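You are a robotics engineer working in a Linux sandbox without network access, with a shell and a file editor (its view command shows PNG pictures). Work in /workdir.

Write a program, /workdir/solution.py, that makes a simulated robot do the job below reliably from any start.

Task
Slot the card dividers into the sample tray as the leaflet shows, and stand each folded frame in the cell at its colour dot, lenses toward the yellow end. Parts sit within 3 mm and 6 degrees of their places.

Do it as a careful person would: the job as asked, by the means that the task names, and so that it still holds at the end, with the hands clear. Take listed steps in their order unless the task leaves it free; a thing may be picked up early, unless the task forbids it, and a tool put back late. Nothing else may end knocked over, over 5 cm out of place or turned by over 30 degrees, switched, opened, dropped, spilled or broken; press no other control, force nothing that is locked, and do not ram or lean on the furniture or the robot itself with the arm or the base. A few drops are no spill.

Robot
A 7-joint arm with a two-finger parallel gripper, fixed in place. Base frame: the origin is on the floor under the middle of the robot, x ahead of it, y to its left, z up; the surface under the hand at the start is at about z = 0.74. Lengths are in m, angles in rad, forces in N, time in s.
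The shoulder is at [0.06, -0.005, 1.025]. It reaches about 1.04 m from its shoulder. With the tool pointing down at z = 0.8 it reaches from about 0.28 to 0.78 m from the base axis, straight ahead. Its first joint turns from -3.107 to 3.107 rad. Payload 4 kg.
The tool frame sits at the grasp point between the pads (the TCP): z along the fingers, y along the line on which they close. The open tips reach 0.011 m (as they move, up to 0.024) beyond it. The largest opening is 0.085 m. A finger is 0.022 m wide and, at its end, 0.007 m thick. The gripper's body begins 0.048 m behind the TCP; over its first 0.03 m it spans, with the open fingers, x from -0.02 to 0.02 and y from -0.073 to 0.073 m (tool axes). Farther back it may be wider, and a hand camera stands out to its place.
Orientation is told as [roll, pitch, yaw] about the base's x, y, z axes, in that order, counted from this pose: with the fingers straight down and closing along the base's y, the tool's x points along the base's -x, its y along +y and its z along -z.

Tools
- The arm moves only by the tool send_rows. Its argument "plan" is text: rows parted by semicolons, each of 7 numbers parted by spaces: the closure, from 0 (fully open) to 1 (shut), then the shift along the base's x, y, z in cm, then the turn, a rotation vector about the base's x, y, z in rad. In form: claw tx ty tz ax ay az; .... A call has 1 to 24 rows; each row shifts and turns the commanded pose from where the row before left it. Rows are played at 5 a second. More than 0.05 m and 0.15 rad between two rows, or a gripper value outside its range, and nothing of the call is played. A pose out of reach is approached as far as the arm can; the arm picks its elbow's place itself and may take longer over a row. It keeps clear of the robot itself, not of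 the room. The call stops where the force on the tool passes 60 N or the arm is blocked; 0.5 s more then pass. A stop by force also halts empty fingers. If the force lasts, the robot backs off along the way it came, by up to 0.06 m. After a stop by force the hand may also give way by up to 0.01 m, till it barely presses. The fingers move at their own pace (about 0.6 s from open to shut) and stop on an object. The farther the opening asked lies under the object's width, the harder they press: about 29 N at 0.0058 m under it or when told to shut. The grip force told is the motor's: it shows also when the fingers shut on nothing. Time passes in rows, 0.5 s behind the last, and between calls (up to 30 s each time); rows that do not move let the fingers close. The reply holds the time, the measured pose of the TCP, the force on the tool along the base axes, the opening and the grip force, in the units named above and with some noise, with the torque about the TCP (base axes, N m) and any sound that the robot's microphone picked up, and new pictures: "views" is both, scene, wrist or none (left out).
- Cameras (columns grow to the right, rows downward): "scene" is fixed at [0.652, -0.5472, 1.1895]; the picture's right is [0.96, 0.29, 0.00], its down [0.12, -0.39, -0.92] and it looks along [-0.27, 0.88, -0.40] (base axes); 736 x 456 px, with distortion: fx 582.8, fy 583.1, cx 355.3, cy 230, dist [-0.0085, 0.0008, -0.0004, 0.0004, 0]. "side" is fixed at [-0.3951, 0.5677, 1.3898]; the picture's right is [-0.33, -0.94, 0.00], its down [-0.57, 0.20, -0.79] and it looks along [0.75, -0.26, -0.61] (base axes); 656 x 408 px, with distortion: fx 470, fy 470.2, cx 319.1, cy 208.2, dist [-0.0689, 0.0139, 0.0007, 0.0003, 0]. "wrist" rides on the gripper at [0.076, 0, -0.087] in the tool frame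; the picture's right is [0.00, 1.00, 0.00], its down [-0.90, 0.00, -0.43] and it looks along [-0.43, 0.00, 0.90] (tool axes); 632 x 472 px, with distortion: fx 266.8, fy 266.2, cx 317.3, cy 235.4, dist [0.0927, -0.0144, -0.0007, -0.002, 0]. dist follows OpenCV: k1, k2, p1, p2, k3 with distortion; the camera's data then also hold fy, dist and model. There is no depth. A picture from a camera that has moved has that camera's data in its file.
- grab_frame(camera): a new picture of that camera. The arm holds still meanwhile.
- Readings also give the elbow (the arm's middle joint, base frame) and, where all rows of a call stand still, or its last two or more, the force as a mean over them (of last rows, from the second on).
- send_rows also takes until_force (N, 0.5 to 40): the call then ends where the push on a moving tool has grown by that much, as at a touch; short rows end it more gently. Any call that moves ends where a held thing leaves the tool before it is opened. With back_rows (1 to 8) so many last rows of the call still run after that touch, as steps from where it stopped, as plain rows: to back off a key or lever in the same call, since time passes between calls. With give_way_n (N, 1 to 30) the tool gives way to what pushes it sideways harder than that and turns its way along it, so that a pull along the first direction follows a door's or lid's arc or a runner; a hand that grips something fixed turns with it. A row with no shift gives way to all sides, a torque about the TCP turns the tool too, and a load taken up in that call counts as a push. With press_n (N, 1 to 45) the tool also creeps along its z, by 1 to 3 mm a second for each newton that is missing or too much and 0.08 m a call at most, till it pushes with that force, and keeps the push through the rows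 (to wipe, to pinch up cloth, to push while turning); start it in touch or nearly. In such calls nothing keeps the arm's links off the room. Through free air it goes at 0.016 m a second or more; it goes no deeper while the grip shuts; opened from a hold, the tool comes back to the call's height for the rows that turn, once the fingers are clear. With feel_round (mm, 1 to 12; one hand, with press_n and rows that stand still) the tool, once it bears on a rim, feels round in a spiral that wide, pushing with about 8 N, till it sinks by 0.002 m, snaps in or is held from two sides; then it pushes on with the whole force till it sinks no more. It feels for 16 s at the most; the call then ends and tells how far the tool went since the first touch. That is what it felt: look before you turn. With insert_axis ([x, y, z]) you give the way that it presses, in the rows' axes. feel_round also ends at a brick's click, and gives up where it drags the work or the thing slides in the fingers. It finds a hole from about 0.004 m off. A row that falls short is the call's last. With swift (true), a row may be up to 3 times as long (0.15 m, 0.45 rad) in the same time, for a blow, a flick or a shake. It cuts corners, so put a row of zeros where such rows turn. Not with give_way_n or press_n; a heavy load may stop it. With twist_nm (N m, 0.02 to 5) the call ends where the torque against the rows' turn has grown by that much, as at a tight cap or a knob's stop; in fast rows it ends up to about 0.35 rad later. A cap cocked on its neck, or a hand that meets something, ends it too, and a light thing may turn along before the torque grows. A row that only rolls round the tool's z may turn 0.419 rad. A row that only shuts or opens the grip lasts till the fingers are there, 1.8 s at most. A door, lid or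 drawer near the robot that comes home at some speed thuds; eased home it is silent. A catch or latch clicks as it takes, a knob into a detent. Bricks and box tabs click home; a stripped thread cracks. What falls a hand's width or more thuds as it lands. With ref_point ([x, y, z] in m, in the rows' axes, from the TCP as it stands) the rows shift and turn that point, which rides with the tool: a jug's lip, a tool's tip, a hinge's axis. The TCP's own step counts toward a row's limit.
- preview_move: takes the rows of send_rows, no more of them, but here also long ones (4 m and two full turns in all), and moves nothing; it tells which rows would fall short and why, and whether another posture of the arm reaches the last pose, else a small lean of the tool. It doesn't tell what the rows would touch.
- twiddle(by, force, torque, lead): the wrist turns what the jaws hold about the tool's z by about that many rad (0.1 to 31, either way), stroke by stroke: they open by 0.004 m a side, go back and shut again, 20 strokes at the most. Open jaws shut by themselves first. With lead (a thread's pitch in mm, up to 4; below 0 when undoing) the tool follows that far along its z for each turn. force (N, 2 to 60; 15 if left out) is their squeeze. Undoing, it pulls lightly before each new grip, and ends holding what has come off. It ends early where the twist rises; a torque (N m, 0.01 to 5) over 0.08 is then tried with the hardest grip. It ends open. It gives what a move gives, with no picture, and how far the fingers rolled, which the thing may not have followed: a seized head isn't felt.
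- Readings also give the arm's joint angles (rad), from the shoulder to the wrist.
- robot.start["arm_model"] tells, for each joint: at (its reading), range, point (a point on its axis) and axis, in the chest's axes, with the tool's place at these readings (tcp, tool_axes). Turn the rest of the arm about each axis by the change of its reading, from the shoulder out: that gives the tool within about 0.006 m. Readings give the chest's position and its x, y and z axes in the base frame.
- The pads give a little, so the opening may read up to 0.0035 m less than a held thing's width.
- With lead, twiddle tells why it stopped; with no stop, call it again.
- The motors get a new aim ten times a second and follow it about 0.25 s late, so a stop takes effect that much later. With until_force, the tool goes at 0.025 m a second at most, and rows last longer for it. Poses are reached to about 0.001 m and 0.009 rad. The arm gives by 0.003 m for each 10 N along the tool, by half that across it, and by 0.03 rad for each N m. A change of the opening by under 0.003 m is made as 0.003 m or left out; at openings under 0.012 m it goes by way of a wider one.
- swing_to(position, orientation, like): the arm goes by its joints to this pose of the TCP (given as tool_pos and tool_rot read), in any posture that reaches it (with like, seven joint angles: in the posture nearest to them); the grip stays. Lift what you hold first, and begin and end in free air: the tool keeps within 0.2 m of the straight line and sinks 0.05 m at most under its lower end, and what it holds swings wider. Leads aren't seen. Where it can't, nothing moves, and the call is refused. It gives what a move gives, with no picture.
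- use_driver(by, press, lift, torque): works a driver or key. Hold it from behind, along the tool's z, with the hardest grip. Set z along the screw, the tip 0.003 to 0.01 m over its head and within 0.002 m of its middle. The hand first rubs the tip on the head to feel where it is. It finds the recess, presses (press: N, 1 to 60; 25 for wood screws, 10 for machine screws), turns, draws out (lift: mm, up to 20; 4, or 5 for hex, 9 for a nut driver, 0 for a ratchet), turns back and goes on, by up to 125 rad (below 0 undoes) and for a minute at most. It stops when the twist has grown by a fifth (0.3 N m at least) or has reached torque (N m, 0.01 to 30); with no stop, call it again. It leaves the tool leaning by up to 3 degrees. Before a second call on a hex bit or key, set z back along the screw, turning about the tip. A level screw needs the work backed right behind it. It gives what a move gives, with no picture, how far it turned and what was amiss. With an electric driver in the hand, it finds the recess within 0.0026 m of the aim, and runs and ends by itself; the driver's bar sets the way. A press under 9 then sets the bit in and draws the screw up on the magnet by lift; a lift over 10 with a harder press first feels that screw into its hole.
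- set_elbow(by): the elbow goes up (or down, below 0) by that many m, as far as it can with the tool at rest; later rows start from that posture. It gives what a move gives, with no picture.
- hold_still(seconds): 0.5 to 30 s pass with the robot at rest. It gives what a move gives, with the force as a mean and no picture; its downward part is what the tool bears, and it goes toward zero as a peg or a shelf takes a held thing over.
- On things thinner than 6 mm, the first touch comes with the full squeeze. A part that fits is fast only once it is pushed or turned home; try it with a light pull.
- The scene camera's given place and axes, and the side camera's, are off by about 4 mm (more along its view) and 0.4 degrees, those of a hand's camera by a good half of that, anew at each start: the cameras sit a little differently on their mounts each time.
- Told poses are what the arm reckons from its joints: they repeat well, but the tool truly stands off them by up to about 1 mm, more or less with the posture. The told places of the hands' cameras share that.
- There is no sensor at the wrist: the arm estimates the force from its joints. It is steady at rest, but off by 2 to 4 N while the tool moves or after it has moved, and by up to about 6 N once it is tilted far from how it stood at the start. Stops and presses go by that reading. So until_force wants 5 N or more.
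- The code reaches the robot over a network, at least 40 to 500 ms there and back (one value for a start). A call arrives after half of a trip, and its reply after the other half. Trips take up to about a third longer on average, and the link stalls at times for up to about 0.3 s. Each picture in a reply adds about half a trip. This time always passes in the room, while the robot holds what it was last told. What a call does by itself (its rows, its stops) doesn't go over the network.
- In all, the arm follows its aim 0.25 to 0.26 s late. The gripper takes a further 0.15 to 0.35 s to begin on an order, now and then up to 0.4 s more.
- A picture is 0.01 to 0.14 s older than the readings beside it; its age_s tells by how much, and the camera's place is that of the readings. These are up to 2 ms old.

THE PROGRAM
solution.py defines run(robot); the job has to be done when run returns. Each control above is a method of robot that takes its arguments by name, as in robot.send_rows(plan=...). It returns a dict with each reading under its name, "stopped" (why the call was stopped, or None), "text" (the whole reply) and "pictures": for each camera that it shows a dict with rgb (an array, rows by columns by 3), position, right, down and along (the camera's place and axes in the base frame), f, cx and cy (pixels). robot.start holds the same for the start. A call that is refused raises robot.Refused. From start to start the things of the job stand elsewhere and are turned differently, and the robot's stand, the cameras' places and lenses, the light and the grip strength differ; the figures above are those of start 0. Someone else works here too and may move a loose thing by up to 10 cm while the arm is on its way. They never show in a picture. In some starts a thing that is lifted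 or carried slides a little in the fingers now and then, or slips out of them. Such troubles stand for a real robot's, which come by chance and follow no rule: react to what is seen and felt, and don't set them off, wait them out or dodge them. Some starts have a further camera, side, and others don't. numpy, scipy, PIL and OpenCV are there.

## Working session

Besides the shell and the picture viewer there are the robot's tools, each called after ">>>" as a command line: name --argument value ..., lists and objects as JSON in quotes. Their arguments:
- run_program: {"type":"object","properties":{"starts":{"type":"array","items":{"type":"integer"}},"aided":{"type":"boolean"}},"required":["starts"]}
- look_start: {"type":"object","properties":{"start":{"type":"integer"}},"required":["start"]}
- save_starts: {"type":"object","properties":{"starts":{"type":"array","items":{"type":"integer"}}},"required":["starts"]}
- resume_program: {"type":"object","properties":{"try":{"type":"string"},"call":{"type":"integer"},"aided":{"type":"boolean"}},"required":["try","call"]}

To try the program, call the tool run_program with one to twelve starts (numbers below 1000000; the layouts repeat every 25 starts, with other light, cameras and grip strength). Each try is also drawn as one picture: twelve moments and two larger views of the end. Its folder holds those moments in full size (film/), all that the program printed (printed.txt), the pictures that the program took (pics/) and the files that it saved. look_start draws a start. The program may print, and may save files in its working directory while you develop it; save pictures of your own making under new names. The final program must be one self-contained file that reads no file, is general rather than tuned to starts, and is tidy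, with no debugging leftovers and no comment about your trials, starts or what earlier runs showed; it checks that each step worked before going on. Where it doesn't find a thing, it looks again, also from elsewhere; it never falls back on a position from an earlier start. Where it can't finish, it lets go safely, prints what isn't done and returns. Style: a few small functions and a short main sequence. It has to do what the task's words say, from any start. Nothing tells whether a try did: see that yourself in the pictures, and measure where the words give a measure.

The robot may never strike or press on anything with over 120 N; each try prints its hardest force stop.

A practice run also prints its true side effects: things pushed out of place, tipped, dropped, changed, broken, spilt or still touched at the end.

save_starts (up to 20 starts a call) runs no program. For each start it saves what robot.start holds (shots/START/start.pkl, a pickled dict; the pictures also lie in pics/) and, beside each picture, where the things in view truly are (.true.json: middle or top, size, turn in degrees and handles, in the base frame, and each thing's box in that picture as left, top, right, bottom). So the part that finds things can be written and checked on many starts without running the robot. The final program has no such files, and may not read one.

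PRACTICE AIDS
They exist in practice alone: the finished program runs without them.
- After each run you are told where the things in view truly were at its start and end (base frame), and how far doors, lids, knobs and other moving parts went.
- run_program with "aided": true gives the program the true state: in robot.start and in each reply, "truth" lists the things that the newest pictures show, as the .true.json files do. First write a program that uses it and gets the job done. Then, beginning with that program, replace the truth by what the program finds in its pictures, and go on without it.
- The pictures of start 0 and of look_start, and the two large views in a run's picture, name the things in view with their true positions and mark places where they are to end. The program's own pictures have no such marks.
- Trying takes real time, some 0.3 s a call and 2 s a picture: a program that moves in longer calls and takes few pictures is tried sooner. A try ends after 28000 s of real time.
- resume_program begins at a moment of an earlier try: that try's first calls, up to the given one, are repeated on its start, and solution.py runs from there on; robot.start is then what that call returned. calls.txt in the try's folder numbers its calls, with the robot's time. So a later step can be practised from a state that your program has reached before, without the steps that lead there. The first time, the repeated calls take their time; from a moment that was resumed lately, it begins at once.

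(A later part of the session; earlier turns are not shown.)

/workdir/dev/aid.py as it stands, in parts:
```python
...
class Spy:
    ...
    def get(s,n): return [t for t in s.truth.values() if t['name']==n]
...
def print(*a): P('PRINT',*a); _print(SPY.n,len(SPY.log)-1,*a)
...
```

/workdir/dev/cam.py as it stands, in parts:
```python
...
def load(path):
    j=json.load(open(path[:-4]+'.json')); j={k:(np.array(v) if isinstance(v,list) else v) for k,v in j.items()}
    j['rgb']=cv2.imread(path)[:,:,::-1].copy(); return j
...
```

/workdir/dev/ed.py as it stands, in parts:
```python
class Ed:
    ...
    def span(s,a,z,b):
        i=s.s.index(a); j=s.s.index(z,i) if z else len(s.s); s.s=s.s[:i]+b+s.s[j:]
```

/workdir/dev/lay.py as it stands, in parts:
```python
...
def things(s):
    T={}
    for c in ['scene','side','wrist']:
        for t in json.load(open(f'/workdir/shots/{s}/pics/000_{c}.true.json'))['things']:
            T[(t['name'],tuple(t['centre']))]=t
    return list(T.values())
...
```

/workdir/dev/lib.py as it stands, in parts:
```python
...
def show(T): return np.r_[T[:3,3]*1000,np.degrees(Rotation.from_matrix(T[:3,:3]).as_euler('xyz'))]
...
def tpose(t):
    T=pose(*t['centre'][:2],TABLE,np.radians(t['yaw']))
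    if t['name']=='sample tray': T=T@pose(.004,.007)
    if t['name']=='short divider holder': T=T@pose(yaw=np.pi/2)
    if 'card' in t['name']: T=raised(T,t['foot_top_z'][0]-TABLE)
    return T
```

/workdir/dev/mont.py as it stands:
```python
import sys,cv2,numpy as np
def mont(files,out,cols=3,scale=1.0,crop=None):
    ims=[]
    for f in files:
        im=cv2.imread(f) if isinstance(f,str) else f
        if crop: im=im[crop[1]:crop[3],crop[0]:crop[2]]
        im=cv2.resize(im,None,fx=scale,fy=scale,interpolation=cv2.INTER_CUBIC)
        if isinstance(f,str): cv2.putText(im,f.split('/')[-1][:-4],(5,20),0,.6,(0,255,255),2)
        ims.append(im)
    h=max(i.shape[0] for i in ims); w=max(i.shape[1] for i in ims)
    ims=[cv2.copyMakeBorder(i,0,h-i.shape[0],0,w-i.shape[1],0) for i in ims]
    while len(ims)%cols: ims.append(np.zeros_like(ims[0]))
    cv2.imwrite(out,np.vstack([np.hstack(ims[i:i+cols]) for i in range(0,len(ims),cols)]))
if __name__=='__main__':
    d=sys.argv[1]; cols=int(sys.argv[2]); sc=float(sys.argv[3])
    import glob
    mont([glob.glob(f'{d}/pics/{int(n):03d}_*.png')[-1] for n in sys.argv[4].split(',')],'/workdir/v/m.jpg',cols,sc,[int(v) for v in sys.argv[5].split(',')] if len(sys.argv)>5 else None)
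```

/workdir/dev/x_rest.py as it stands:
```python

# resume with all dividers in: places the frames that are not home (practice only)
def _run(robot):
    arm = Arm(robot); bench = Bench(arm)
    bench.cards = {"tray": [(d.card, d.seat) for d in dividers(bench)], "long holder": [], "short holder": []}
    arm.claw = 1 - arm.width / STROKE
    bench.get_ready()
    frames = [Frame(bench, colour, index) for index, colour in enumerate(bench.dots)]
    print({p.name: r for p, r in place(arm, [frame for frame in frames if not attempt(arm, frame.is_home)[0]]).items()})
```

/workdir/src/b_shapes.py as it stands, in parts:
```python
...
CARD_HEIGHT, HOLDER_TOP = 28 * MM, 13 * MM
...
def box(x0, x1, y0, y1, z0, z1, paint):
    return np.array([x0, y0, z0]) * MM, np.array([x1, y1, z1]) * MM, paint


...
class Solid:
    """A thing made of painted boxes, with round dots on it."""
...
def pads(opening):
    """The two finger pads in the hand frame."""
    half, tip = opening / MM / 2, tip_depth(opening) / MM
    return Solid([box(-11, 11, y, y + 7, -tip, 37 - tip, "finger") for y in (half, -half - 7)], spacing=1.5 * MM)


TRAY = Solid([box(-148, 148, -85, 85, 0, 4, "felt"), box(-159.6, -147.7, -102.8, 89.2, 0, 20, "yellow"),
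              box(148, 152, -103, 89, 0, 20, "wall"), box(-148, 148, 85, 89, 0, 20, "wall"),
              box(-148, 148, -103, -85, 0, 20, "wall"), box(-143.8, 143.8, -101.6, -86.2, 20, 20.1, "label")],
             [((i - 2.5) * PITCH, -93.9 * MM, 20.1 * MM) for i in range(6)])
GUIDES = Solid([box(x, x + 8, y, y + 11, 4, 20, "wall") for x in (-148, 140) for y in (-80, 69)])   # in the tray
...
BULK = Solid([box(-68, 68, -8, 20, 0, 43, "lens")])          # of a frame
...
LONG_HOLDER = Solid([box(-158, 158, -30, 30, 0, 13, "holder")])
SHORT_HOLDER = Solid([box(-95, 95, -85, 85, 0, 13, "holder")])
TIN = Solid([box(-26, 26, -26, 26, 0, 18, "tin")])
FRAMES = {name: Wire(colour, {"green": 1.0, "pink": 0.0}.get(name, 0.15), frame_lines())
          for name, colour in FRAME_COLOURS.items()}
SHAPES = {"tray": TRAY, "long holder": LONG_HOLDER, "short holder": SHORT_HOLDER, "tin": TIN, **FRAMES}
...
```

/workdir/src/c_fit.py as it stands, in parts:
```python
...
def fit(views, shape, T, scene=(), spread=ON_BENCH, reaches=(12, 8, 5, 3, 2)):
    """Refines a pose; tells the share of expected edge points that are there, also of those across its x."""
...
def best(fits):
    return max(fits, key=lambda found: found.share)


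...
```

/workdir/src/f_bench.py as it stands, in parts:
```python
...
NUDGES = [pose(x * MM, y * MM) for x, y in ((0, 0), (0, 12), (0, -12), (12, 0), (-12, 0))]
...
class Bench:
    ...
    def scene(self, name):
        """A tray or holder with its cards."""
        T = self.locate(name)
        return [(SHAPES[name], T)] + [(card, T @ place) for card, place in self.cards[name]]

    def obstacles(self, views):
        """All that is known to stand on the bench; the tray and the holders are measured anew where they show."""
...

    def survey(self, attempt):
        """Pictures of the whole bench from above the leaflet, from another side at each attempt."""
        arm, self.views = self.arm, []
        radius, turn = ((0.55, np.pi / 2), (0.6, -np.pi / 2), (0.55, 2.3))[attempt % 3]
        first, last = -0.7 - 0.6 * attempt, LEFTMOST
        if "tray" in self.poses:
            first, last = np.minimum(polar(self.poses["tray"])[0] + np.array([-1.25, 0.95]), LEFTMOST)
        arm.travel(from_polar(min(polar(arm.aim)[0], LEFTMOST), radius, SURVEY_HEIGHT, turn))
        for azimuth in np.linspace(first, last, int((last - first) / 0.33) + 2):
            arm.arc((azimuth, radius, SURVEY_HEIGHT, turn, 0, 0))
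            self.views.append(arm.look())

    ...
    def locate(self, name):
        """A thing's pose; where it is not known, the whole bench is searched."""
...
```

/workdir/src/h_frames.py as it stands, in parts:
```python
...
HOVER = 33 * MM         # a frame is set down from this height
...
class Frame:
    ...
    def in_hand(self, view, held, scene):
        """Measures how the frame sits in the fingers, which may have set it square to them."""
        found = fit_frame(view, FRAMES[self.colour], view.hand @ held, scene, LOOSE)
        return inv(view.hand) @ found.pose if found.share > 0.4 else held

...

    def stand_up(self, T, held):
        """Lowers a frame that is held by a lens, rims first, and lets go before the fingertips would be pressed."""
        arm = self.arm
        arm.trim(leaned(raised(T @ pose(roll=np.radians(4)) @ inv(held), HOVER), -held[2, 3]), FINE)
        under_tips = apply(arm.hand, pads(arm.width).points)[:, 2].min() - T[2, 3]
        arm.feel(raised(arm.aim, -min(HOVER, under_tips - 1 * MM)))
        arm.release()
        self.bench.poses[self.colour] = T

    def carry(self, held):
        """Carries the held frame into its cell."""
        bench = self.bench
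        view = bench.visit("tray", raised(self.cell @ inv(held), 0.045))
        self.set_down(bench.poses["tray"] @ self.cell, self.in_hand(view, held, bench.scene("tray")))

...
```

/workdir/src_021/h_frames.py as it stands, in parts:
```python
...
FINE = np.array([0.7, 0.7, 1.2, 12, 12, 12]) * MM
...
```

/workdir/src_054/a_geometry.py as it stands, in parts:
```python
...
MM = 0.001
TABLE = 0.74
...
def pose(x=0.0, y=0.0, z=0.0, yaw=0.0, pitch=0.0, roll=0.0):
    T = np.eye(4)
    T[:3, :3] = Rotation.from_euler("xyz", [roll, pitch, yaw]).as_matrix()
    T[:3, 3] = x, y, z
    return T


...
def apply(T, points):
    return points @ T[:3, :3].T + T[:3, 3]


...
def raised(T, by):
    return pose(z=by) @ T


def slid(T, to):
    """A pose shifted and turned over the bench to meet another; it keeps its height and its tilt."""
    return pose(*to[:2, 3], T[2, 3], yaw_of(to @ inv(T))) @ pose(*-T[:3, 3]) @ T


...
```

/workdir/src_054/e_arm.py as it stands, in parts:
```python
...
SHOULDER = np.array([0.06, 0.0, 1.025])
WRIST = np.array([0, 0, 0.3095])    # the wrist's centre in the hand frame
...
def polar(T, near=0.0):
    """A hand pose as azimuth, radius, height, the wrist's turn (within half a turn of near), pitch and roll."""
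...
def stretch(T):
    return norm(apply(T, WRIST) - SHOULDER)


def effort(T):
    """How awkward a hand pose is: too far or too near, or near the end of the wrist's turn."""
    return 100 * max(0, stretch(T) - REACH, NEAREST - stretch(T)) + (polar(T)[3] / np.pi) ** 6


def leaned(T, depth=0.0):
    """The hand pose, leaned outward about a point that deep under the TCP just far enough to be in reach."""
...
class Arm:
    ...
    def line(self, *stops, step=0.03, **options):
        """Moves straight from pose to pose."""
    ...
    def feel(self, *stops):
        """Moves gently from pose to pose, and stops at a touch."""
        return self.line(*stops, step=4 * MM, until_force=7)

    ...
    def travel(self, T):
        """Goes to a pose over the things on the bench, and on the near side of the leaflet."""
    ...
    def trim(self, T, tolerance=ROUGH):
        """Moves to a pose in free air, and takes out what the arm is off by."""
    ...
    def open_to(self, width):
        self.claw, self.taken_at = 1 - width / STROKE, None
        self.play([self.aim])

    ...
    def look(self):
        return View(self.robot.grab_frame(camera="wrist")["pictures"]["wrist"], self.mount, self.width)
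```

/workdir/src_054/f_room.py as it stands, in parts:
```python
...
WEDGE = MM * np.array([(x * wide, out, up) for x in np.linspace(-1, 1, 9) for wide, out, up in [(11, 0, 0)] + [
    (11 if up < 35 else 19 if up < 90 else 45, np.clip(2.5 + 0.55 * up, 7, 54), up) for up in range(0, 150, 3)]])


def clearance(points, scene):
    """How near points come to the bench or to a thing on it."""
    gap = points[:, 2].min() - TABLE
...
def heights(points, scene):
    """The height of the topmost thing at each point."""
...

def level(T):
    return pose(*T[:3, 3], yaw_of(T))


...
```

```bash
cd /workdir/dev && cat lay.py && cat > t_head.py <<'E'
from lib import *
from lay import things
N={'sample tray':TRAY,'long divider holder':LONG_HOLDER,'short divider holder':SHORT_HOLDER,'odds tin':TIN,'sample frame':BULK}
for s in range(25):
    th=things(s); scene=[(N[t['name']],tpose(t)) for t in th if t['name'] in N]
    P={t['name']:tpose(t) for t in th if t['name'] in N}
    if 'short divider holder' not in P: print(s,'no holder',set(P)); continue
    holder=P['short divider holder']
    scene+=[(Solid([box(-148,148,-85,85,0,32,'card')]),P['sample tray'])]
    tips = pose(-34.6 * MM, -7 * MM, 20.5 * MM, np.pi / 2, np.radians(74)); held=inv(tips @ pose(11 * MM, 0, 18.3 * MM))
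    aside = pose(0, 26 * MM * held[2, 1], HOLDER_TOP)
    body=np.array([(0,0,z) for z in np.arange(.06,.34,.01)])
    row=[]
    others=[x for x in scene if x[0] is not SHORT_HOLDER]
    for k in range(120):
        T=holder @ pose(yaw=k * np.pi / 60) @ aside; H=T@inv(held)
        pts=apply(H,body); 
        def gap(sc):
            g=1
            for shape,Q in sc:
                own=apply(inv(Q),pts)
                for low,high,_ in shape.boxes: g=min(g,norm(np.maximum(0,np.maximum(low-own,own-high)),axis=1).min())
            return g
        row.append((np.degrees(polar(H)[3]),gap(others)*1000,effort(raised(H,.045)),np.degrees(np.arctan2(*(apply(H,WRIST)-SHOULDER)[1::-1])),stretch(H)))
    row=np.array(row); out=''
    for a in (-75,-60,-45,-30,-15,0,15,30,45,60,75):
        r=row[abs(row[:,0]-a).argmin()]; out+=' %3d%s'%(r[1],'*' if r[2]>.1 else ' ')
    print('%2d az %3.0f r %.2f tin %d'%(s,np.degrees(polar(holder)[0]),polar(holder)[1],'odds tin' in P),out,' waz',[int(row[abs(row[:,0]-a).argmin()][3]) for a in (-45,0,45)])
E
python3 t_head.py
```

```text
import json,pickle,numpy as np
def things(s):
    T={}
    for c in ['scene','side','wrist']:
        for t in json.load(open(f'/workdir/shots/{s}/pics/000_{c}.true.json'))['things']:
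            T[(t['name'],tuple(t['centre']))]=t
    return list(T.values())
if __name__=='__main__':
  for s in range(25):
    T=things(s)
    def f(t):
        d=np.array(t['centre'][:2])-[.06,0]; rad=np.degrees(np.arctan2(d[1],d[0]))
        return '%.2f/%4d'%(np.linalg.norm(d),(t['yaw']-rad+180)%360-180)
    fr=[t for t in T if t['name']=='sample frame']
    md=min(np.linalg.norm(np.subtract(a['centre'],b['centre'])) for a in fr for b in fr if a is not b)
    print(s,'tray',[f(t) for t in T if t['name']=='sample tray'][0],'L',[f(t) for t in T if t['name']=='long card divider'][0],'S',max(f(t) for t in T if t['name']=='short card divider'),'F',' '.join(f(t) for t in fr),'%.3f'%md)
0 no holder {'sample tray', 'sample frame'}
1 no holder {'sample tray', 'long divider holder', 'sample frame'}
2 no holder {'sample tray', 'sample frame'}
3 no holder {'sample tray', 'sample frame'}
4 no holder {'sample tray', 'long divider holder', 'sample frame'}
5 no holder {'sample tray', 'sample frame'}
6 no holder {'sample tray', 'sample frame'}
7 no holder {'sample tray', 'long divider holder', 'sample frame'}
8 no holder {'sample tray', 'odds tin', 'sample frame'}
9 no holder {'sample tray', 'sample frame'}
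10 no holder {'sample tray', 'long divider holder', 'sample frame'}
11 no holder {'sample tray', 'long divider holder', 'sample frame'}
12 no holder {'sample tray', 'odds tin', 'sample frame'}
13 no holder {'sample tray', 'sample frame'}
14 no holder {'sample tray', 'odds tin', 'sample frame'}
15 no holder {'sample tray', 'odds tin', 'sample frame'}
16 no holder {'sample tray', 'long divider holder', 'sample frame'}
17 no holder {'sample tray', 'sample frame'}
18 no holder {'sample tray', 'odds tin', 'sample frame'}
19 no holder {'sample tray', 'long divider holder', 'sample frame'}
20 no holder {'sample tray', 'sample frame'}
21 no holder {'sample tray', 'odds tin', 'sample frame'}
22 no holder {'sample tray', 'long divider holder', 'sample frame'}
23 no holder {'sample tray', 'long divider holder', 'sample frame'}
24 no holder {'sample tray', 'sample frame'}
```

```bash
cd /workdir/dev && cat > t_layouts.py <<'E'
import glob,pickle,re
out={}
for f in sorted(glob.glob('../runs/0[3-5]*_start*/log.pkl'))[::-1]:
    s=int(re.search(r'start(\d+)',f).group(1))%25
    if s in out: continue
    d=pickle.load(open(f,'rb')); T={}
    if not d['log'] or d['log'][0]['call']>12: continue
    for e in d['log'][:14]:
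        for t in e['truth'] or []:
            if 'centre' in t and t.get('size'): T[(t['name'],tuple(round(c,2) for c in t['centre']))]=t
    names=[k[0] for k in T]
    if names.count('short card divider')>=5 and 'short divider holder' in names and 'odds tin' in names and names.count('sample frame')>=5 and 'long divider holder' in names: out[s]=list(T.values())
print(sorted(out)); pickle.dump(out,open('layouts.pkl','wb'))
E
python3 t_layouts.py && sed -i 's/from lay import things/LAY=pickle.load(open("layouts.pkl","rb")); things=LAY.get/; s/for s in range(25)/for s in sorted(LAY)/' t_head.py && python3 t_head.py
```

```text
[0, 1, 2, 3, 4, 5, 6, 7, 9, 10, 11, 12, 14, 15, 16, 17, 18, 22, 24]
 0 az  79 r 0.61 tin 1   67   45   41   48   52   55   51   34   31   32   35   waz [110, 77, 46]
 1 az  71 r 0.69 tin 1   98   66   52   52   67   75   62   42   39   41   47   waz [97, 69, 42]
 2 az  65 r 0.65 tin 1   44   32   32   34   44   60   48   40   30   27   28   waz [93, 61, 34]
 3 az  72 r 0.61 tin 1  130  110   82   60   47   49   59   44   30   29   34   waz [103, 67, 39]
 4 az  73 r 0.62 tin 1  109   75   54   50   66   58   36   28   26   26   30   waz [103, 71, 41]
 5 az  78 r 0.60 tin 1   90   65   47   43   49   58   38   32   28   29   38   waz [110, 74, 44]
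 6 az  71 r 0.55 tin 1   81   59   43   38   49*  61*  49*  32   27   26   28   waz [108, 65, 33]
 7 az  75 r 0.67 tin 1  165  131  100   67   67   53   36   29   30   35   43   waz [102, 72, 45]
 9 az  80 r 0.63 tin 1  117   96   67   49   50   63   43   35   32   32   37   waz [109, 75, 48]
10 az  25 r 0.61 tin 1  132  103   68   59   64   57   38   28   24   23   31   waz [55, 20, -7]
11 az  76 r 0.60 tin 1   85   59   44   43   46   62   41   28   20   21   26   waz [108, 72, 41]
12 az  74 r 0.60 tin 1   48   35   34   36   55   46   30   18   16   17   20   waz [106, 72, 40]
14 az  84 r 0.68 tin 1   86   63   47   46   56   60   55   36   27   28   37   waz [110, 80, 55]
15 az  72 r 0.63 tin 1  116   91   68   47   51   60   55   39   35   35   38   waz [102, 69, 40]
16 az  77 r 0.62 tin 1  128  103   75   54   45   55   50   34   30   32   38   waz [106, 74, 44]
17 az  70 r 0.62 tin 1  100   81   55   42   43   52   41   29   23   20   35   waz [100, 66, 37]
18 az  76 r 0.67 tin 1   66   44   41   44   63   57   36   29   27   29   32   waz [103, 74, 47]
22 az  79 r 0.62 tin 1   79   57   47   50   55   56   49   37   34   35   39   waz [110, 74, 46]
24 az  77 r 0.72 tin 1  122   91   62   61   65   43   29   27   27   31   38*  waz [101, 73, 49]
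```

```bash
cd /workdir && grep -n "obstacles\|clearance\|WEDGE" src/*.py && sed -n 1,60p src/f_stray.py
```

```text
src/c_fit.py:229:        sunk = not slotted and clearance(apply(found.pose, card.points), scene) < -4 * MM
src/f_bench.py:26:    def obstacles(self, views):
src/f_room.py:6:WEDGE = MM * np.array([(x * wide, out, up) for x in np.linspace(-1, 1, 9) for wide, out, up in [(11, 0, 0)] + [
src/f_room.py:10:def clearance(points, scene):
src/f_room.py:21:    finger = WEDGE + [0, opening / 2, -tip_depth(opening)]
src/f_room.py:22:    return all(clearance(apply(hand, finger * [1, side, 1]), scene) > MM for side in (1, -1))
src/f_stray.py:54:            self.scene = self.bench.obstacles(self.views)


# ---------------------------------------------------------------- a card that has fallen

FLAT = pose(0, CARD_HEIGHT / 2, roll=np.pi / 2)         # a lying card, about its centre
SPAN = 40 * MM      # of the fingers as they stand a card up at a wall
# Their way (mm): from the wall, over the floor, and how far one finger is ahead of the other and above it.
# That one lifts the card's near edge a little; then the other takes over below it, and the card rides up.
HANDOVER = np.array([(-28, 0, 4, 0), (-24.5, 3, 4, 6), (-20, 3, -2, 6), (-13, 13, -2, 6), (-6, 17, -2, 6),
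                     (10, 9, -2, 6)]) * MM

# The hand in a card's axes, the opening to come with, and how far shutting rolls the card about its foot.
Pinch = namedtuple("Pinch", "pose opening roll cost")
# The fingers' opening, the hand's poses from where it comes down, and whether it slides on what is there.
Push = namedtuple("Push", "opening hands grazing")


def pinches(card, steep):
    """Ways to take a card by its faces, over its top edge. A steep finger lifts that surely only near the middle."""
    for along, roll, depth, lean in product(np.linspace(-1, 1, 15), np.radians(range(-50, 51, 5)),
                                            np.array([12, 9, 6, 4]) * MM, (0, -1, 1)):
        sure = max(36, 52 - 20 * abs(along)) if depth > 8 * MM else 47 - 25 * abs(along)
        if steep or abs(roll) < np.radians(sure):
            x, opening = along * (card.half - 2 * MM), max(13 * MM, 2 * CARD_HEIGHT * abs(np.sin(roll)) + 7 * MM)
            tips = pose(z=CARD_HEIGHT * np.cos(roll) - depth, pitch=lean * 0.04 / (card.half + abs(x)))
            yield Pinch(pose(x, roll=roll) @ tips @ pose(z=tip_depth(opening)), opening, roll,
                        2 * abs(roll) - 100 * depth + 0.4 * abs(lean) + 0.5 * abs(along))


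def pushers(stops, opening):
    """The hand's poses that put the fingers' lower front edge at each of the stops, whose y points ahead."""
    ways = ([T @ pose(0, -11 * MM, tip_depth(opening), yaw) for T in stops] for yaw in CROSSWISE)
    return min(ways, key=lambda hands: effort(hands[0]))


class Stray:
    """Picks up a fallen card. It is only ever taken by its faces, so it may have to be slid or stood up first."""

    def __init__(self, bench, card, near):
        self.bench, self.arm, self.card, self.near = bench, bench.arm, card, near
        self.pinches, self.views, self.scene, self.missed = [], [], [], []

    def find(self):
        """Looks at the place from three sides; where no card shows there, from higher up and farther round."""
        high = False
        for _ in range(5):
            guess, self.views = self.near @ CENTRE, []
            azimuth, radius = polar(guess)[:2]
            for turn in np.array([1.7, 0, -1.7]) * (1 if polar(self.arm.aim)[3] > 0 else -1):
                aside, z = (0.1 * turn, 0.32) if high else (0, 0.17)
                out = min(radius, SAFE_RADIUS) if high or turn else radius
                self.arm.travel(from_polar(azimuth + aside, out, TABLE + z, turn))
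                self.views.append(self.arm.look())
            self.scene = self.bench.obstacles(self.views)
            found = fit_loose_card(self.views, self.card, self.near, self.scene, FAR_FLUNG if high else DROPPED)
            there = found.share > 0.5 and found.count > 100
            self.near = found.pose if there else self.near
            if there and not high and norm((self.near @ CENTRE - guess)[:2, 3]) < 0.04:
                return self.near
            high = not there
```

```bash
cd /workdir/dev && python3 - <<'E'
from ed import Ed
with Ed('src/f_bench.py') as r:
    r.span('    def obstacles(self, views):','    def survey(', '''    def obstacles(self, but=None):
        """All that is known to stand on the bench."""
        loose = [(BULK if name in FRAMES else SHAPES[name], T)
                 for name, T in self.poses.items() if name not in (*self.cards, but)]
        return [(GUIDES, self.locate("tray"))] + [part for name in self.cards for part in self.scene(name)] + loose

    def refresh(self, views):
        """Measures the tray and the holders anew, where they show."""
        for name in self.cards:
            (shape, T), *cards = self.scene(name)
            found = best(fit(views, shape, T @ nudge, cards) for nudge in NUDGES)
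            if found.share > 0.6 and found.count > 100:
                self.poses[name] = slid(T, found.pose)

''')
with Ed('src/f_stray.py') as r:
    r('''            self.scene = self.bench.obstacles(self.views)
''','''            self.bench.refresh(self.views)
            self.scene = self.bench.obstacles()
''')
with Ed('src/f_room.py') as r:
    r('''for up in range(0, 150, 3)]])
''','''for up in range(0, 150, 3)]])
# The gripper's body and the wrist, in the hand frame.
BODY = MM * np.array([(45 * np.cos(t), 45 * np.sin(t), up)
                      for t in np.arange(12) * np.pi / 6 for up in range(70, 340, 10)])
''')
with Ed('src/h_frames.py') as r:
    r.span('    def stand_up(','    def carry(','''    def stand_up(self, T, held):
        """Lowers a frame that is held by a lens until the fingertips are down, and draws them out level."""
        arm = self.arm
        arm.trim(leaned(raised(T @ inv(held), HOVER), -held[2, 3]), FINE)
        under_tips = apply(arm.hand, pads(arm.width).points)[:, 2].min() - T[2, 3]
        arm.feel(raised(arm.aim, -min(HOVER + 0.5 * MM, under_tips)))
        arm.open_to(arm.width + 7 * MM)
        arm.line(raised(arm.aim @ pose(z=0.03), -0.03 * arm.aim[2, 2]), step=0.01)
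        arm.line(leaned(arm.aim @ pose(z=0.015)))
        self.bench.poses[self.colour] = T

''')
    r('''        aside = pose(0, 26 * MM * held[2, 1], HOLDER_TOP)
        places = [holder @ pose(yaw=k * np.pi / 60) @ aside @ rest for k in range(120)]
        T = min(places, key=lambda T: effort(raised(T @ inv(held), 0.045)) + abs(polar(T @ inv(held))[3]))
        arm.travel(raised(T @ inv(held), 0.045))
        lower = self.stand_up if abs(held[1, 0]) > 0.5 else self.set_down
        lower(T, self.in_hand(arm.look(), held, bench.scene("short holder")))
''','''        aside, scene = pose(0, 26 * MM * held[2, 1], HOLDER_TOP), bench.obstacles(self.colour)
        hand = min((holder @ pose(yaw=k * np.pi / 60) @ aside @ rest @ inv(held) for k in range(120)), key=lambda T:
                   effort(raised(T, 0.045)) + abs(polar(T)[3]) - 100 * min(8 * MM, clearance(apply(T, BODY), scene)))
        arm.travel(raised(hand, 0.045))
        lower = self.stand_up if abs(held[1, 0]) > 0.5 else self.set_down
        lower(hand @ held, self.in_hand(arm.look(), held, bench.scene("short holder")))
''')
E
cat > t_head.py <<'E'
from lib import *
LAY=pickle.load(open("layouts.pkl","rb"))
N={'sample tray':TRAY,'long divider holder':LONG_HOLDER,'short divider holder':SHORT_HOLDER,'odds tin':TIN,'sample frame':BULK}
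for s in sorted(LAY):
    th=LAY[s]; scene=[(N[t['name']],tpose(t)) for t in th if t['name'] in N]
    P={t['name']:tpose(t) for t in th if t['name'] in N}; holder=P['short divider holder']
    scene+=[(Solid([box(-148,148,-85,85,0,32,'card')]),P['sample tray'])]
    out=''
    for tips in (pose(-34.6 * MM, -7 * MM, 20.5 * MM, np.pi / 2, np.radians(74)),pose(-35.3 * MM, 1.8 * MM, 19 * MM, np.radians(-98), np.radians(66))):
        held=inv(tips @ pose(11 * MM, 0, 18.3 * MM)); aside = pose(0, 26 * MM * held[2, 1], HOLDER_TOP)
        hands=[holder @ pose(yaw=k * np.pi / 60) @ aside @ inv(held) for k in range(120)]
        for w in (0,100):
            H=min(hands,key=lambda T:effort(raised(T, 0.045)) + abs(polar(T)[3]) - w * min(8 * MM, clearance(apply(T, BODY), scene)))
            B=raised(H@pose(z=.03),-.03*H[2,2])
            out+=' | turn %4.0f gap %3.0f/%3.0f e %.1f waz %3.0f'%(np.degrees(polar(H)[3]),clearance(apply(H,BODY),scene)*1000,clearance(apply(B,BODY),scene)*1000,effort(H),np.degrees(np.arctan2(*(apply(H,WRIST)-SHOULDER)[1::-1])))
    print('%2d'%s,out)
E
python3 t_head.py
```

```text
 0  | turn   -1 gap  -0/  3 e 0.0 waz  77 | turn  -14 gap   4/  4 e 0.0 waz  92 | turn   -0 gap  12/ 13 e 0.0 waz  83 | turn   -0 gap  12/ 13 e 0.0 waz  83
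 1  | turn   -1 gap   4/  4 e 0.0 waz  69 | turn   -1 gap   4/  4 e 0.0 waz  69 | turn    0 gap  17/ 16 e 0.0 waz  73 | turn    0 gap  17/ 16 e 0.0 waz  73
 2  | turn    0 gap   3/  4 e 0.0 waz  62 | turn   -3 gap   4/  4 e 0.0 waz  65 | turn    1 gap   4/ 10 e 0.0 waz  66 | turn   11 gap  12/ 17 e 0.0 waz  57
 3  | turn    1 gap   4/ -1 e 0.0 waz  67 | turn    1 gap   4/ -1 e 0.0 waz  67 | turn   -1 gap  13/  7 e 0.0 waz  76 | turn   -1 gap  13/  7 e 0.0 waz  76
 4  | turn   -1 gap   4/  4 e 0.0 waz  72 | turn   -1 gap   4/  4 e 0.0 waz  72 | turn   -0 gap  17/ 13 e 0.0 waz  77 | turn   -0 gap  17/ 13 e 0.0 waz  77
 5  | turn    0 gap   4/  4 e 0.0 waz  75 | turn    0 gap   4/  4 e 0.0 waz  75 | turn   -2 gap  11/  4 e 0.0 waz  84 | turn   -2 gap  11/  4 e 0.0 waz  84
 6  | turn   17 gap  -0/ -3 e 0.0 waz  46 | turn   17 gap  -0/ -3 e 0.0 waz  46 | turn  -21 gap  11/  2 e 0.0 waz  99 | turn  -21 gap  11/  2 e 0.0 waz  99
 7  | turn   -1 gap  -3/  4 e 0.0 waz  72 | turn  -17 gap   4/  4 e 0.0 waz  87 | turn    1 gap   9/ 17 e 0.0 waz  77 | turn    1 gap   9/ 17 e 0.0 waz  77
 9  | turn    1 gap  -1/  4 e 0.0 waz  76 | turn   -5 gap   4/  4 e 0.0 waz  83 | turn   -1 gap  15/  8 e 0.0 waz  84 | turn   -1 gap  15/  8 e 0.0 waz  84
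10  | turn    1 gap   2/  4 e 0.0 waz  20 | turn    5 gap   4/  2 e 0.0 waz  17 | turn   -1 gap   9/ 17 e 0.0 waz  29 | turn   -1 gap   9/ 17 e 0.0 waz  29
11  | turn   -0 gap  -0/  4 e 0.0 waz  73 | turn  -10 gap   4/  4 e 0.0 waz  84 | turn    0 gap  11/  4 e 0.0 waz  78 | turn    0 gap  11/  4 e 0.0 waz  78
12  | turn   -1 gap  -0/  4 e 0.0 waz  72 | turn  -11 gap   4/  4 e 0.0 waz  84 | turn   -0 gap   4/ 13 e 0.0 waz  78 | turn    6 gap   9/ 17 e 0.0 waz  71
14  | turn    0 gap   4/  4 e 0.0 waz  81 | turn    0 gap   4/  4 e 0.0 waz  81 | turn   -1 gap   9/  8 e 0.0 waz  88 | turn   -1 gap   9/  8 e 0.0 waz  88
15  | turn   -1 gap   2/  4 e 0.0 waz  70 | turn    2 gap   4/  4 e 0.0 waz  67 | turn    0 gap   9/  8 e 0.0 waz  75 | turn    0 gap   9/  8 e 0.0 waz  75
16  | turn   -1 gap   4/  4 e 0.0 waz  75 | turn   -1 gap   4/  4 e 0.0 waz  75 | turn   -0 gap  12/  4 e 0.0 waz  80 | turn   -0 gap  12/  4 e 0.0 waz  80
17  | turn    0 gap  -3/  2 e 0.0 waz  66 | turn   10 gap   2/  1 e 0.0 waz  56 | turn    1 gap   9/  3 e 0.0 waz  71 | turn    1 gap   9/  3 e 0.0 waz  71
18  | turn   -2 gap   4/  4 e 0.0 waz  75 | turn   -2 gap   4/  4 e 0.0 waz  75 | turn   -0 gap   6/  9 e 0.0 waz  79 | turn    3 gap   8/ 17 e 0.0 waz  76
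22  | turn    1 gap   4/  4 e 0.0 waz  75 | turn    1 gap   4/  4 e 0.0 waz  75 | turn   -1 gap  17/ 15 e 0.0 waz  83 | turn   -1 gap  17/ 15 e 0.0 waz  83
24  | turn    0 gap   1/ -3 e 0.0 waz  74 | turn   -3 gap   4/  4 e 0.0 waz  77 | turn   -1 gap  17/ 17 e 0.0 waz  80 | turn   -1 gap  17/ 17 e 0.0 waz  80
```

```bash
cd /workdir/dev && cat > t_tin2.py <<'E'
from lib import *
L=pickle.load(open('../runs/067_start15/log.pkl','rb'))
for n,tag,r in L['moves']:
    if not tag.startswith('stage'): continue
    H=pose(*r['tool_pos'],*r['tool_rot'][::-1]); 
    tin=pose(.146,.425,TABLE) if n<448 else pose(.137,.413,TABLE)
    own=apply(inv(tin),apply(H,BODY)); low,high,_=TIN.boxes[0]; g=np.maximum(low-own,own-high).max(1)
    if g.min()<.02: print(n,tag,'gap %.0f'%(g.min()*1000),'at',BODY[g.argmin()]*1000,np.degrees(polar(H)[3:]),H[:3,3])
E
python3 t_tin2.py; grep -n "^3[2-4][0-9] \|^4[5-7][0-9] " ../runs/067_start15/log.txt | cut -c1-170 | head -50
```

```text
81 stage gap 18 at [ 38.97 -22.5  150.  ] [-0.8  74.48 -1.83] [0.26 0.52 0.77]
82 stage gap 16 at [ 38.97 -22.5  140.  ] [-1.05 74.37 -2.01] [0.26 0.51 0.77]
342 stage/feel gap 12 at [ 45.   0. 110.] [-0.4  69.79 -0.8 ] [0.22 0.56 0.77]
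343 stage/open_to gap 12 at [ 45.   0. 110.] [-0.4  69.79 -0.8 ] [0.22 0.56 0.77]
344 stage gap 4 at [ 38.97 -22.5   80.  ] [-0.4  69.67 -0.92] [0.21 0.53 0.77]
345 stage gap 5 at [ 38.97 -22.5   70.  ] [-0.33 69.67 -0.8 ] [0.2  0.52 0.78]
371 stage/feel gap 16 at [ 38.97 -22.5  160.  ] [-2.63 74.6  -1.09] [0.27 0.55 0.77]
372 stage/open_to gap 17 at [ 38.97 -22.5  160.  ] [-2.08 74.43 -0.52] [0.27 0.55 0.77]
373 stage gap 13 at [ 38.97 -22.5  150.  ] [-2.39 74.48 -0.92] [0.26 0.53 0.77]
374 stage gap 11 at [ 38.97 -22.5  130.  ] [-2.65 74.48 -0.97] [0.26 0.51 0.77]
471 stage/feel gap 10 at [ 45.   0. 120.] [-3.52 70.3   0.  ] [0.21 0.56 0.77]
472 stage/open_to gap 11 at [ 45.   0. 120.] [-3.52 70.19  0.  ] [0.21 0.56 0.77]
473 stage gap 5 at [ 45.   0. 100.] [-3.89 70.02 -0.11] [0.2  0.54 0.77]
474 stage gap 5 at [45.  0. 90.] [-3.8  70.07  0.06] [0.2  0.52 0.78]
520 stage gap 16 at [ 38.97 -22.5  160.  ] [-0.75 74.54  1.03] [0.26 0.53 0.77]
521 stage gap 16 at [ 38.97 -22.5  140.  ] [-0.76 74.54  1.03] [0.26 0.51 0.77]
121:321 91 SPOT {'tray': [467, 346, 740, 0, 0, -45], 'long holder': [283, 262, 740, 0, 0, 132], 'short holder': [255, 600, 740, 0, 0, -154], 'tin': [146, 424, 740, 0, 0, 
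122:321 91 PRINT SEARCH take/locate 9 ['black', 'brown', 'green', 'pink']
123:324 92 take/locate/visit shold 1.00 1.00 161 d [-0.11  0.01  0.7  -0.   -0.01  0.  ] 
124:324 92 take/locate/visit shold 1.00 1.00 161 d [-0.11  0.    0.7  -0.   -0.01  0.  ] 
125:324 92 take/locate blue 0.20 0.17 84 d [  9.57  63.83  -1.84   1.08   0.3  -51.92] true 43.5 -20.6 2.5 yaw 4.0 tilt 90
126:324 92 take/locate blue 0.53 0.52 275 d [ 31.82   5.23  57.35 179.   -41.86 178.96] true 0.3 -12.5 21.5 yaw -0.8 tilt 90
127:324 92 take/locate blue 0.85 0.82 303 d [ 32.18  -1.99 -14.2   -0.39 -41.68   1.27] true 0.6 15.9 20.1 yaw -6.9 tilt 90
128:327 93 take blue 0.84 0.92 229 d [-0.01 -0.57  1.13  1.26 -0.72  0.16] true 1.3 17.3 20.1 yaw -8.2 tilt 90
129:332 93 take/pinch/touch/feel z 57.0 F [1.0, 0.4, -0.8] w 63.1 None 
130:333 93 take/pinch/touch z 53.4 F [0.4, -0.2, -1.1] w 63.1 None 
131:334 93 take/pinch/grip/open_to z 53.6 F [0.4, -0.1, -0.9] w 58.0 None 
132:336 94 take/in_hand blue 0.64 0.58 209 d [-2.28 -0.76 -0.02  0.54  0.45  0.15] true 2.0 17.4 19.3 yaw -8.2 tilt 90
133:339 95 stage/in_hand blue 0.71 0.79 234 d [ 0.22  0.36 -0.3  -0.64 -0.07 -0.19] true -0.9 1.3 -1.3 yaw 0.1 tilt 1
134:342 95 stage/feel z 31.2 F [-0.5, 0.7, -4.0] w 58.0 None 
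135:347 96 PRINT B lean4 level None 0.063 [1.  3.9] tilt 0 [ 1. -2.  1.]
165:451 120 take/locate/visit shold 1.00 1.00 182 d [ 0.17 -0.25  0.68 -0.02  0.01 -0.  ] 
166:451 120 take/locate/visit shold 1.00 1.00 182 d [ 0.17 -0.25  0.68 -0.02  0.02 -0.  ] 
167:451 120 take/locate blue 0.22 0.45 130 d [   2.86   22.02   -0.08    1.5    -0.19 -133.25] true 18.2 16.8 -0.4 yaw 2.3 tilt 90
168:451 120 take/locate blue 0.38 0.34 178 d [ 10.06  -0.35   7.08  -0.47 -40.84   0.16] true 1.4 -6.4 21.1 yaw -0.1 tilt 90
169:451 120 take/locate blue 0.52 0.49 189 d [  11.9    -3.35   34.84 -178.77  -41.7   177.47] true -0.9 19.8 20.4 yaw 4.1 tilt 90
170:453 121 take blue 0.84 0.87 230 d [ 0.43 -0.62  0.66  0.65 -2.11  0.06] true 2.7 17.0 21.1 yaw -8.1 tilt 90
171:459 121 take/pinch/touch/feel z 57.0 F [1.2, -0.2, -0.6] w 62.0 None 
172:460 121 take/pinch/touch z 53.5 F [1.1, -0.1, -1.0] w 62.0 None 
173:461 121 take/pinch/grip/open_to z 54.0 F [1.3, 0.0, -0.8] w 57.3 None 
174:463 122 take/in_hand blue 0.68 0.63 227 d [-1.84 -0.51  0.75  0.68  0.78  0.08] true 2.2 17.3 21.1 yaw -8.2 tilt 90
175:466 123 stage/in_hand blue 0.74 0.71 249 d [ 0.04  0.04  0.14 -0.78  0.12  0.  ] true 0.0 1.0 -2.1 yaw 0.4 tilt 1
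176:471 123 stage/feel z 30.2 F [-2.0, -0.4, 0.2] w 57.3 None 
177:476 124 PRINT B lean4 level None 0.063 [0.2 3.7] tilt 0 [ 0. -2.  1.]
```

```bash
cd /workdir/dev && python3 - <<'E'
from ed import Ed
with Ed('src/f_room.py') as r:
    r.span("# The gripper's body and the wrist","\n\ndef clearance",'''# The side of the gripper's body and of the wrist that is low when the hand lies level, with a margin.
BELLY = MM * np.array([(65, y, up) for y in range(-55, 56, 10) for up in range(70, 340, 10)])
''')
    r('''def level(T):''','''def crowding(hand, scene):
    """How much stands in the way under a hand that leans far over."""
    points = apply(hand, BELLY)
    return np.maximum(0, heights(points, scene) - points[:, 2]).sum()


def level(T):''')
with Ed('src/h_frames.py') as r:
    r('''        hand = min((holder @ pose(yaw=k * np.pi / 60) @ aside @ rest @ inv(held) for k in range(120)), key=lambda T:
                   effort(raised(T, 0.045)) + abs(polar(T)[3]) - 100 * min(8 * MM, clearance(apply(T, BODY), scene)))
''','''        hands = [holder @ pose(yaw=k * np.pi / 60) @ aside @ rest @ inv(held) for k in range(120)]
        hand = min(hands, key=lambda T: effort(raised(T, 0.045)) + abs(polar(T)[3]) + 3 * crowding(T, scene))
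''')
E
cat > t_head.py <<'E'
from lib import *
LAY=pickle.load(open("layouts.pkl","rb"))
BODY = MM * np.array([(45 * np.cos(t), 45 * np.sin(t), up) for t in np.arange(12) * np.pi / 6 for up in range(70, 340, 10)])
N={'sample tray':TRAY,'long divider holder':LONG_HOLDER,'short divider holder':SHORT_HOLDER,'odds tin':TIN,'sample frame':BULK}
def gap(H,sc):
    g=1
    for shape,Q in sc:
        own=apply(inv(Q),apply(H,BODY))
        for low,high,_ in shape.boxes: g=min(g,np.maximum(low-own,own-high).max(1).min())
    return g*1000
for s in sorted(LAY):
    th=LAY[s]; scene=[(N[t['name']],tpose(t)) for t in th if t['name'] in N]
    P={t['name']:tpose(t) for t in th if t['name'] in N}; holder=P['short divider holder']
    scene+=[(Solid([box(-148,148,-85,85,0,32,'card')]),P['sample tray'])]
    out=''
    for tips in (pose(-34.6 * MM, -7 * MM, 20.5 * MM, np.pi / 2, np.radians(74)),pose(-35.3 * MM, 1.8 * MM, 19 * MM, np.radians(-98), np.radians(69))):
        held=inv(tips @ pose(11 * MM, 0, 18.3 * MM)); aside = pose(0, 26 * MM * held[2, 1], HOLDER_TOP)
        hands=[holder @ pose(yaw=k * np.pi / 60) @ aside @ inv(held) for k in range(120)]
        for w in (0,3):
            H=min(hands,key=lambda T:effort(raised(T, 0.045)) + abs(polar(T)[3]) + w * crowding(T,scene))
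            B=raised(H@pose(z=.03),-.03*H[2,2])
            out+=' | %3.0f '%np.degrees(polar(H)[3])+' '.join('%3.0f'%min(gap(X,[x for x in scene if x[0] in k]) for X in (H,B)) for k in ((TIN,),(LONG_HOLDER,),(SHORT_HOLDER,),(scene[-1][0],TRAY)))+' w%3.0f'%np.degrees(np.arctan2(*(apply(H,WRIST)-SHOULDER)[1::-1]))
    print('%2d'%s,out)
E
python3 t_head.py
```

```text
 0  |  -1  40   3  -0  25 w 77 |  -1  40   3  -0  25 w 77 |  -0  14  11  12  53 w 83 |   6  21   6   4  44 w 75
 1  |  -1  34  19  14  34 w 69 |  -1  34  19  14  34 w 69 |   0  13  31  20  65 w 73 |   0  13  31  20  65 w 73
 2  |   0  19   8   3  32 w 62 |  -6  12  15   3  44 w 68 |   1  -1  30  19  68 w 66 |  11  12  18  12  50 w 57
 3  |   1  -1  15  13  40 w 67 |  20  19  10  22   9 w 49 |  -1   4  43  13  80 w 77 |  -1   4  43  13  80 w 77
 4  |  -1  35  24  13   8 w 72 |  -8  22  27  17  14 w 79 |  -0  13  40  23  30 w 77 |  -0  13  40  23  30 w 77
 5  |   0  18  23  13   7 w 75 |  -3  14  27  13  14 w 78 |  -2   1  49  11  34 w 84 |  14  14  29  25  13 w 65
 6  |  17  54  16  -0  -3 w 46 | -68  16 113  -3 151 w109 | -21  -3  66  26 101 w100 |  28  35  21   4  10 w 42
 7  |  -1  25  32  -3   6 w 72 |  -7  19  34  -0  12 w 78 |   1  20  44   9  33 w 77 |   1  20  44   9  33 w 77
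 9  |   1   8  22  -1  13 w 76 |   1   8  22  -1  13 w 76 |  -1   4  43  19  38 w 84 |  -4   3  47  19  47 w 87
10  |   1  30  14   2   6 w 20 |  -8  15  21  -3  19 w 31 |  -1  18  33   4  36 w 29 |  -1  18  33   4  36 w 29
11  |  -0  15   8  -0  31 w 73 |  -0  15   8  -0  31 w 73 |   0   1  29  16  61 w 78 |  20  14  11  10  34 w 57
12  |  -1  24   5  -0  16 w 72 |   2  30   8  -0  10 w 69 |  -0  -1  26  16  36 w 78 |   9  14  17   4  33 w 66
14  |   0  30   8   6  41 w 81 |   0  30   8   6  41 w 81 |  -1   4  22   5  89 w 88 |  11  14  13  13  67 w 76
15  |  -1  11   8   2  24 w 70 |   5  24  10  10  18 w 63 |   0   3  18   5  54 w 75 |   0   3  18   5  54 w 75
16  |  -1   4  24  17  23 w 75 |  11  21  13   7   6 w 62 |  -0   1  43  25  54 w 80 |  -0   1  43  25  54 w 80
17  |   0   2  20  -3  14 w 66 | -48  10 131  14 111 w101 |   1  -3  40   9  41 w 71 | -30  17 124  23 129 w 97
18  |  -2  30   8  10   8 w 75 |  -8  20  12   2  14 w 81 |  -0   9  22   5  34 w 79 |   6  14  18  13  23 w 73
22  |   1  40   5   7  15 w 75 |  -2  34   2  11  17 w 78 |  -1  14  11  20  49 w 83 |   2  18  11  19  42 w 80
24  |   0  41  35   3  -3 w 74 | -16  14  66  13  13 w 87 |  -1  20  58  19  25 w 80 |  -1  20  58  19  25 w 80
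```

```bash
cd /workdir/dev && sed -i 's/for w in (0,3):/for w in (3,):/; s/+ abs(polar(T)\[3\]) + w \* crowding/+ 2*polar(T)[3]**2 + w * crowding/' t_head.py && python3 t_head.py
```

```text
 0  |  -1  40   3  -0  25 w 77 |   6  21   6   4  44 w 75
 1  |  -1  34  19  14  34 w 69 |   7  22  27  26  52 w 68
 2  |  -6  12  15   3  44 w 68 |  11  12  18  12  50 w 57
 3  |  20  19  10  22   9 w 49 |  -1   4  43  13  80 w 77
 4  |  -8  22  27  17  14 w 79 |   6  18  34  20  24 w 70
 5  |  -6   6  32  13  16 w 82 |  14  14  29  25  13 w 65
 6  |  17  54  16  -0  -3 w 46 |  28  35  21   4  10 w 42
 7  |  -7  19  34  -0  12 w 78 |   1  20  44   9  33 w 77
 9  |   1   8  22  -1  13 w 76 |  -4   3  47  19  47 w 87
10  |  -8  15  21  -3  19 w 31 |  -1  18  33   4  36 w 29
11  |  12  35   2  -2  13 w 59 |  20  14  11  10  34 w 57
12  |   2  30   8  -0  10 w 69 |   9  14  17   4  33 w 66
14  |   3  35  10  10  34 w 78 |  11  14  13  13  67 w 76
15  |   5  24  10  10  18 w 63 |  -6   1  25   4  68 w 82
16  |  11  21  13   7   6 w 62 |  -7   4  59  26  64 w 87
17  |  -3   0  24  -0  19 w 70 |  -8  -3  55  19  68 w 81
18  |  -8  20  12   2  14 w 81 |  10  17  16  10  20 w 70
22  |  -2  34   2  11  17 w 78 |   5  21   9  19  35 w 76
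24  | -16  14  66  13  13 w 87 |  -1  20  58  19  25 w 80
```

```bash
cd /workdir/dev && for x in 75 85; do sed -i "s/^BELLY = MM \* np.array(\[([0-9]*,/BELLY = MM * np.array([($x,/" ../src/f_room.py; echo $x; python3 t_head.py; done
```

```text
75
 0  |   8  58   8  -2  11 w 67 |   3  17   9   9  46 w 79
 1  |  -1  34  19  14  34 w 69 |   7  22  27  26  52 w 68
 2  |  -9   8  20   7  51 w 71 |  11  12  18  12  50 w 57
 3  |  20  19  10  22   9 w 49 | -21  20  92   4 101 w 95
 4  |  -8  22  27  17  14 w 79 |   6  18  34  20  24 w 70
 5  |  -3  14  27  13  14 w 78 |  11   9  33  21  15 w 69
 6  | -25  -6  37  15  65 w 99 |  25  28  18   4  16 w 45
 7  |  -4  22  30  -0  10 w 75 |  -3  17  47  12  38 w 80
 9  |   1   8  22  -1  13 w 76 | -30  25 113  26 116 w107
10  |  -8  15  21  -3  19 w 31 |   2  20  30   5  31 w 25
11  |  -0  15   8  -0  31 w 73 |  17  14  15   5  40 w 60
12  | -11  11  16   5  27 w 84 |   9  14  17   4  33 w 66
14  |  19  59  22  13   7 w 65 |  11  14  13  13  67 w 76
15  |   5  24  10  10  18 w 63 |  20  22  15  11  18 w 56
16  |  11  21  13   7   6 w 62 | -26  20 115  11  95 w102
17  |  -3   0  24  -0  19 w 70 | -30  17 124  23 129 w 97
18  |  -8  20  12   2  14 w 81 |  10  17  16  10  20 w 70
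22  | -12  19   5  17  36 w 89 |   5  21   9  19  35 w 76
24  | -13  21  56  11   9 w 84 |   2  25  52  19  18 w 78
85
 0  | -17  15   4   3  51 w 95 |   3  17   9   9  46 w 79
 1  |   5  43  21  16  22 w 64 |   7  22  27  26  52 w 68
 2  |  -9   8  20   7  51 w 71 |   5  -1  25  19  64 w 63
 3  | -35  11  87  -1  97 w100 | -21  20  92   4 101 w 95
 4  |  -8  22  27  17  14 w 79 |   6  18  34  20  24 w 70
 5  |  -6   6  32  13  16 w 82 |  11   9  33  21  15 w 69
 6  | -25  -6  37  15  65 w 99 |  25  28  18   4  16 w 45
 7  |  -1  25  32  -3   6 w 72 |  10  35  45   5  21 w 68
 9  |   1   8  22  -1  13 w 76 | -30  25 113  26 116 w107
10  |  -8  15  21  -3  19 w 31 |   6  22  28  10  27 w 22
11  |  -4  13  11  -1  37 w 77 |  13  13  16   4  45 w 63
12  | -14   8  21   3  31 w 87 |   3   5  22  12  33 w 74
14  |  22  65  26  16   6 w 63 |   8  14  16   8  73 w 79
15  | -50  19  72  17 135 w103 | -35  25  97  20 162 w101
16  | -40  16 118   6  74 w106 | -29  28 129  10 102 w104
17  |  -3   0  24  -0  19 w 70 | -30  17 124  23 129 w 97
18  | -14  13  16  -3  26 w 87 |  10  17  16  10  20 w 70
22  | -15  18   5  17  40 w 92 |   2  18  11  19  42 w 80
24  | -10  29  48   7   6 w 82 |   2  25  52  19  18 w 78
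```

```bash
cd /workdir/dev && sed -i "s/^BELLY = MM \* np.array(\[([0-9]*,/BELLY = MM * np.array([(70,/" ../src/f_room.py && sed -i 's/for w in (3,):/for w in (1.5,):/' t_head.py && python3 t_head.py
```

```text
 0  |   8  58   8  -2  11 w 67 |   3  17   9   9  46 w 79
 1  |  -1  34  19  14  34 w 69 |   4  21  27  24  59 w 71
 2  |  -6  12  15   3  44 w 68 |  11  12  18  12  50 w 57
 3  |  17  19   8  20  15 w 52 | -11  10  62  10  92 w 87
 4  |  -8  22  27  17  14 w 79 |   6  18  34  20  24 w 70
 5  |  -3  14  27  13  14 w 78 |  11   9  33  21  15 w 69
 6  |  17  54  16  -0  -3 w 46 |  28  35  21   4  10 w 42
 7  |  -4  22  30  -0  10 w 75 |   1  20  44   9  33 w 77
 9  |   1   8  22  -1  13 w 76 |  -4   3  47  19  47 w 87
10  |  -8  15  21  -3  19 w 31 |  -1  18  33   4  36 w 29
11  |  -0  15   8  -0  31 w 73 |  13  13  16   4  45 w 63
12  |  -8  15  13   3  27 w 80 |   9  14  17   4  33 w 66
14  |   3  35  10  10  34 w 78 |  11  14  13  13  67 w 76
15  |   2  18   9   6  20 w 67 |  20  22  15  11  18 w 56
16  |  11  21  13   7   6 w 62 |  -4   2  50  26  59 w 83
17  |  -3   0  24  -0  19 w 70 |  -8  -3  55  19  68 w 81
18  |  -8  20  12   2  14 w 81 |  10  17  16  10  20 w 70
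22  |  -2  34   2  11  17 w 78 |   5  21   9  19  35 w 76
24  | -13  21  56  11   9 w 84 |   2  25  52  19  18 w 78
```

```bash
cd /workdir/dev && python3 - <<'E'
from ed import Ed
with Ed('src/h_frames.py') as r:
    r('effort(raised(T, 0.045)) + abs(polar(T)[3]) + 3 * crowding(T, scene))','effort(raised(T, 0.045)) + 1.3 * polar(T)[3] ** 2 + crowding(T, scene))')
E
cd .. && python3 dev/build.py src/z_main.py dev/aid.py dev/x_rest.py && python3 -c "import ast;ast.parse(open('solution.py').read())" && sed -n '/def stage/,/def move/p' src/h_frames.py
```

```text
    def stage(self, held, rest):
        """Sets the held frame on the empty short holder, with the hand over the edge, to take it afresh."""
        bench, arm, holder = self.bench, self.arm, self.bench.locate("short holder")
        if bench.cards["short holder"] or any(on_holder(T, holder) for T in bench.other_frames(self.colour)):
            raise Trouble("there is no free place to set it down")
        aside, scene = pose(0, 26 * MM * held[2, 1], HOLDER_TOP), bench.obstacles(self.colour)
        hands = [holder @ pose(yaw=k * np.pi / 60) @ aside @ rest @ inv(held) for k in range(120)]
        hand = min(hands, key=lambda T: effort(raised(T, 0.045)) + 1.3 * polar(T)[3] ** 2 + crowding(T, scene))
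        arm.travel(raised(hand, 0.045))
        lower = self.stand_up if abs(held[1, 0]) > 0.5 else self.set_down
        lower(hand @ held, self.in_hand(arm.look(), held, bench.scene("short holder")))

    def move(self):
```

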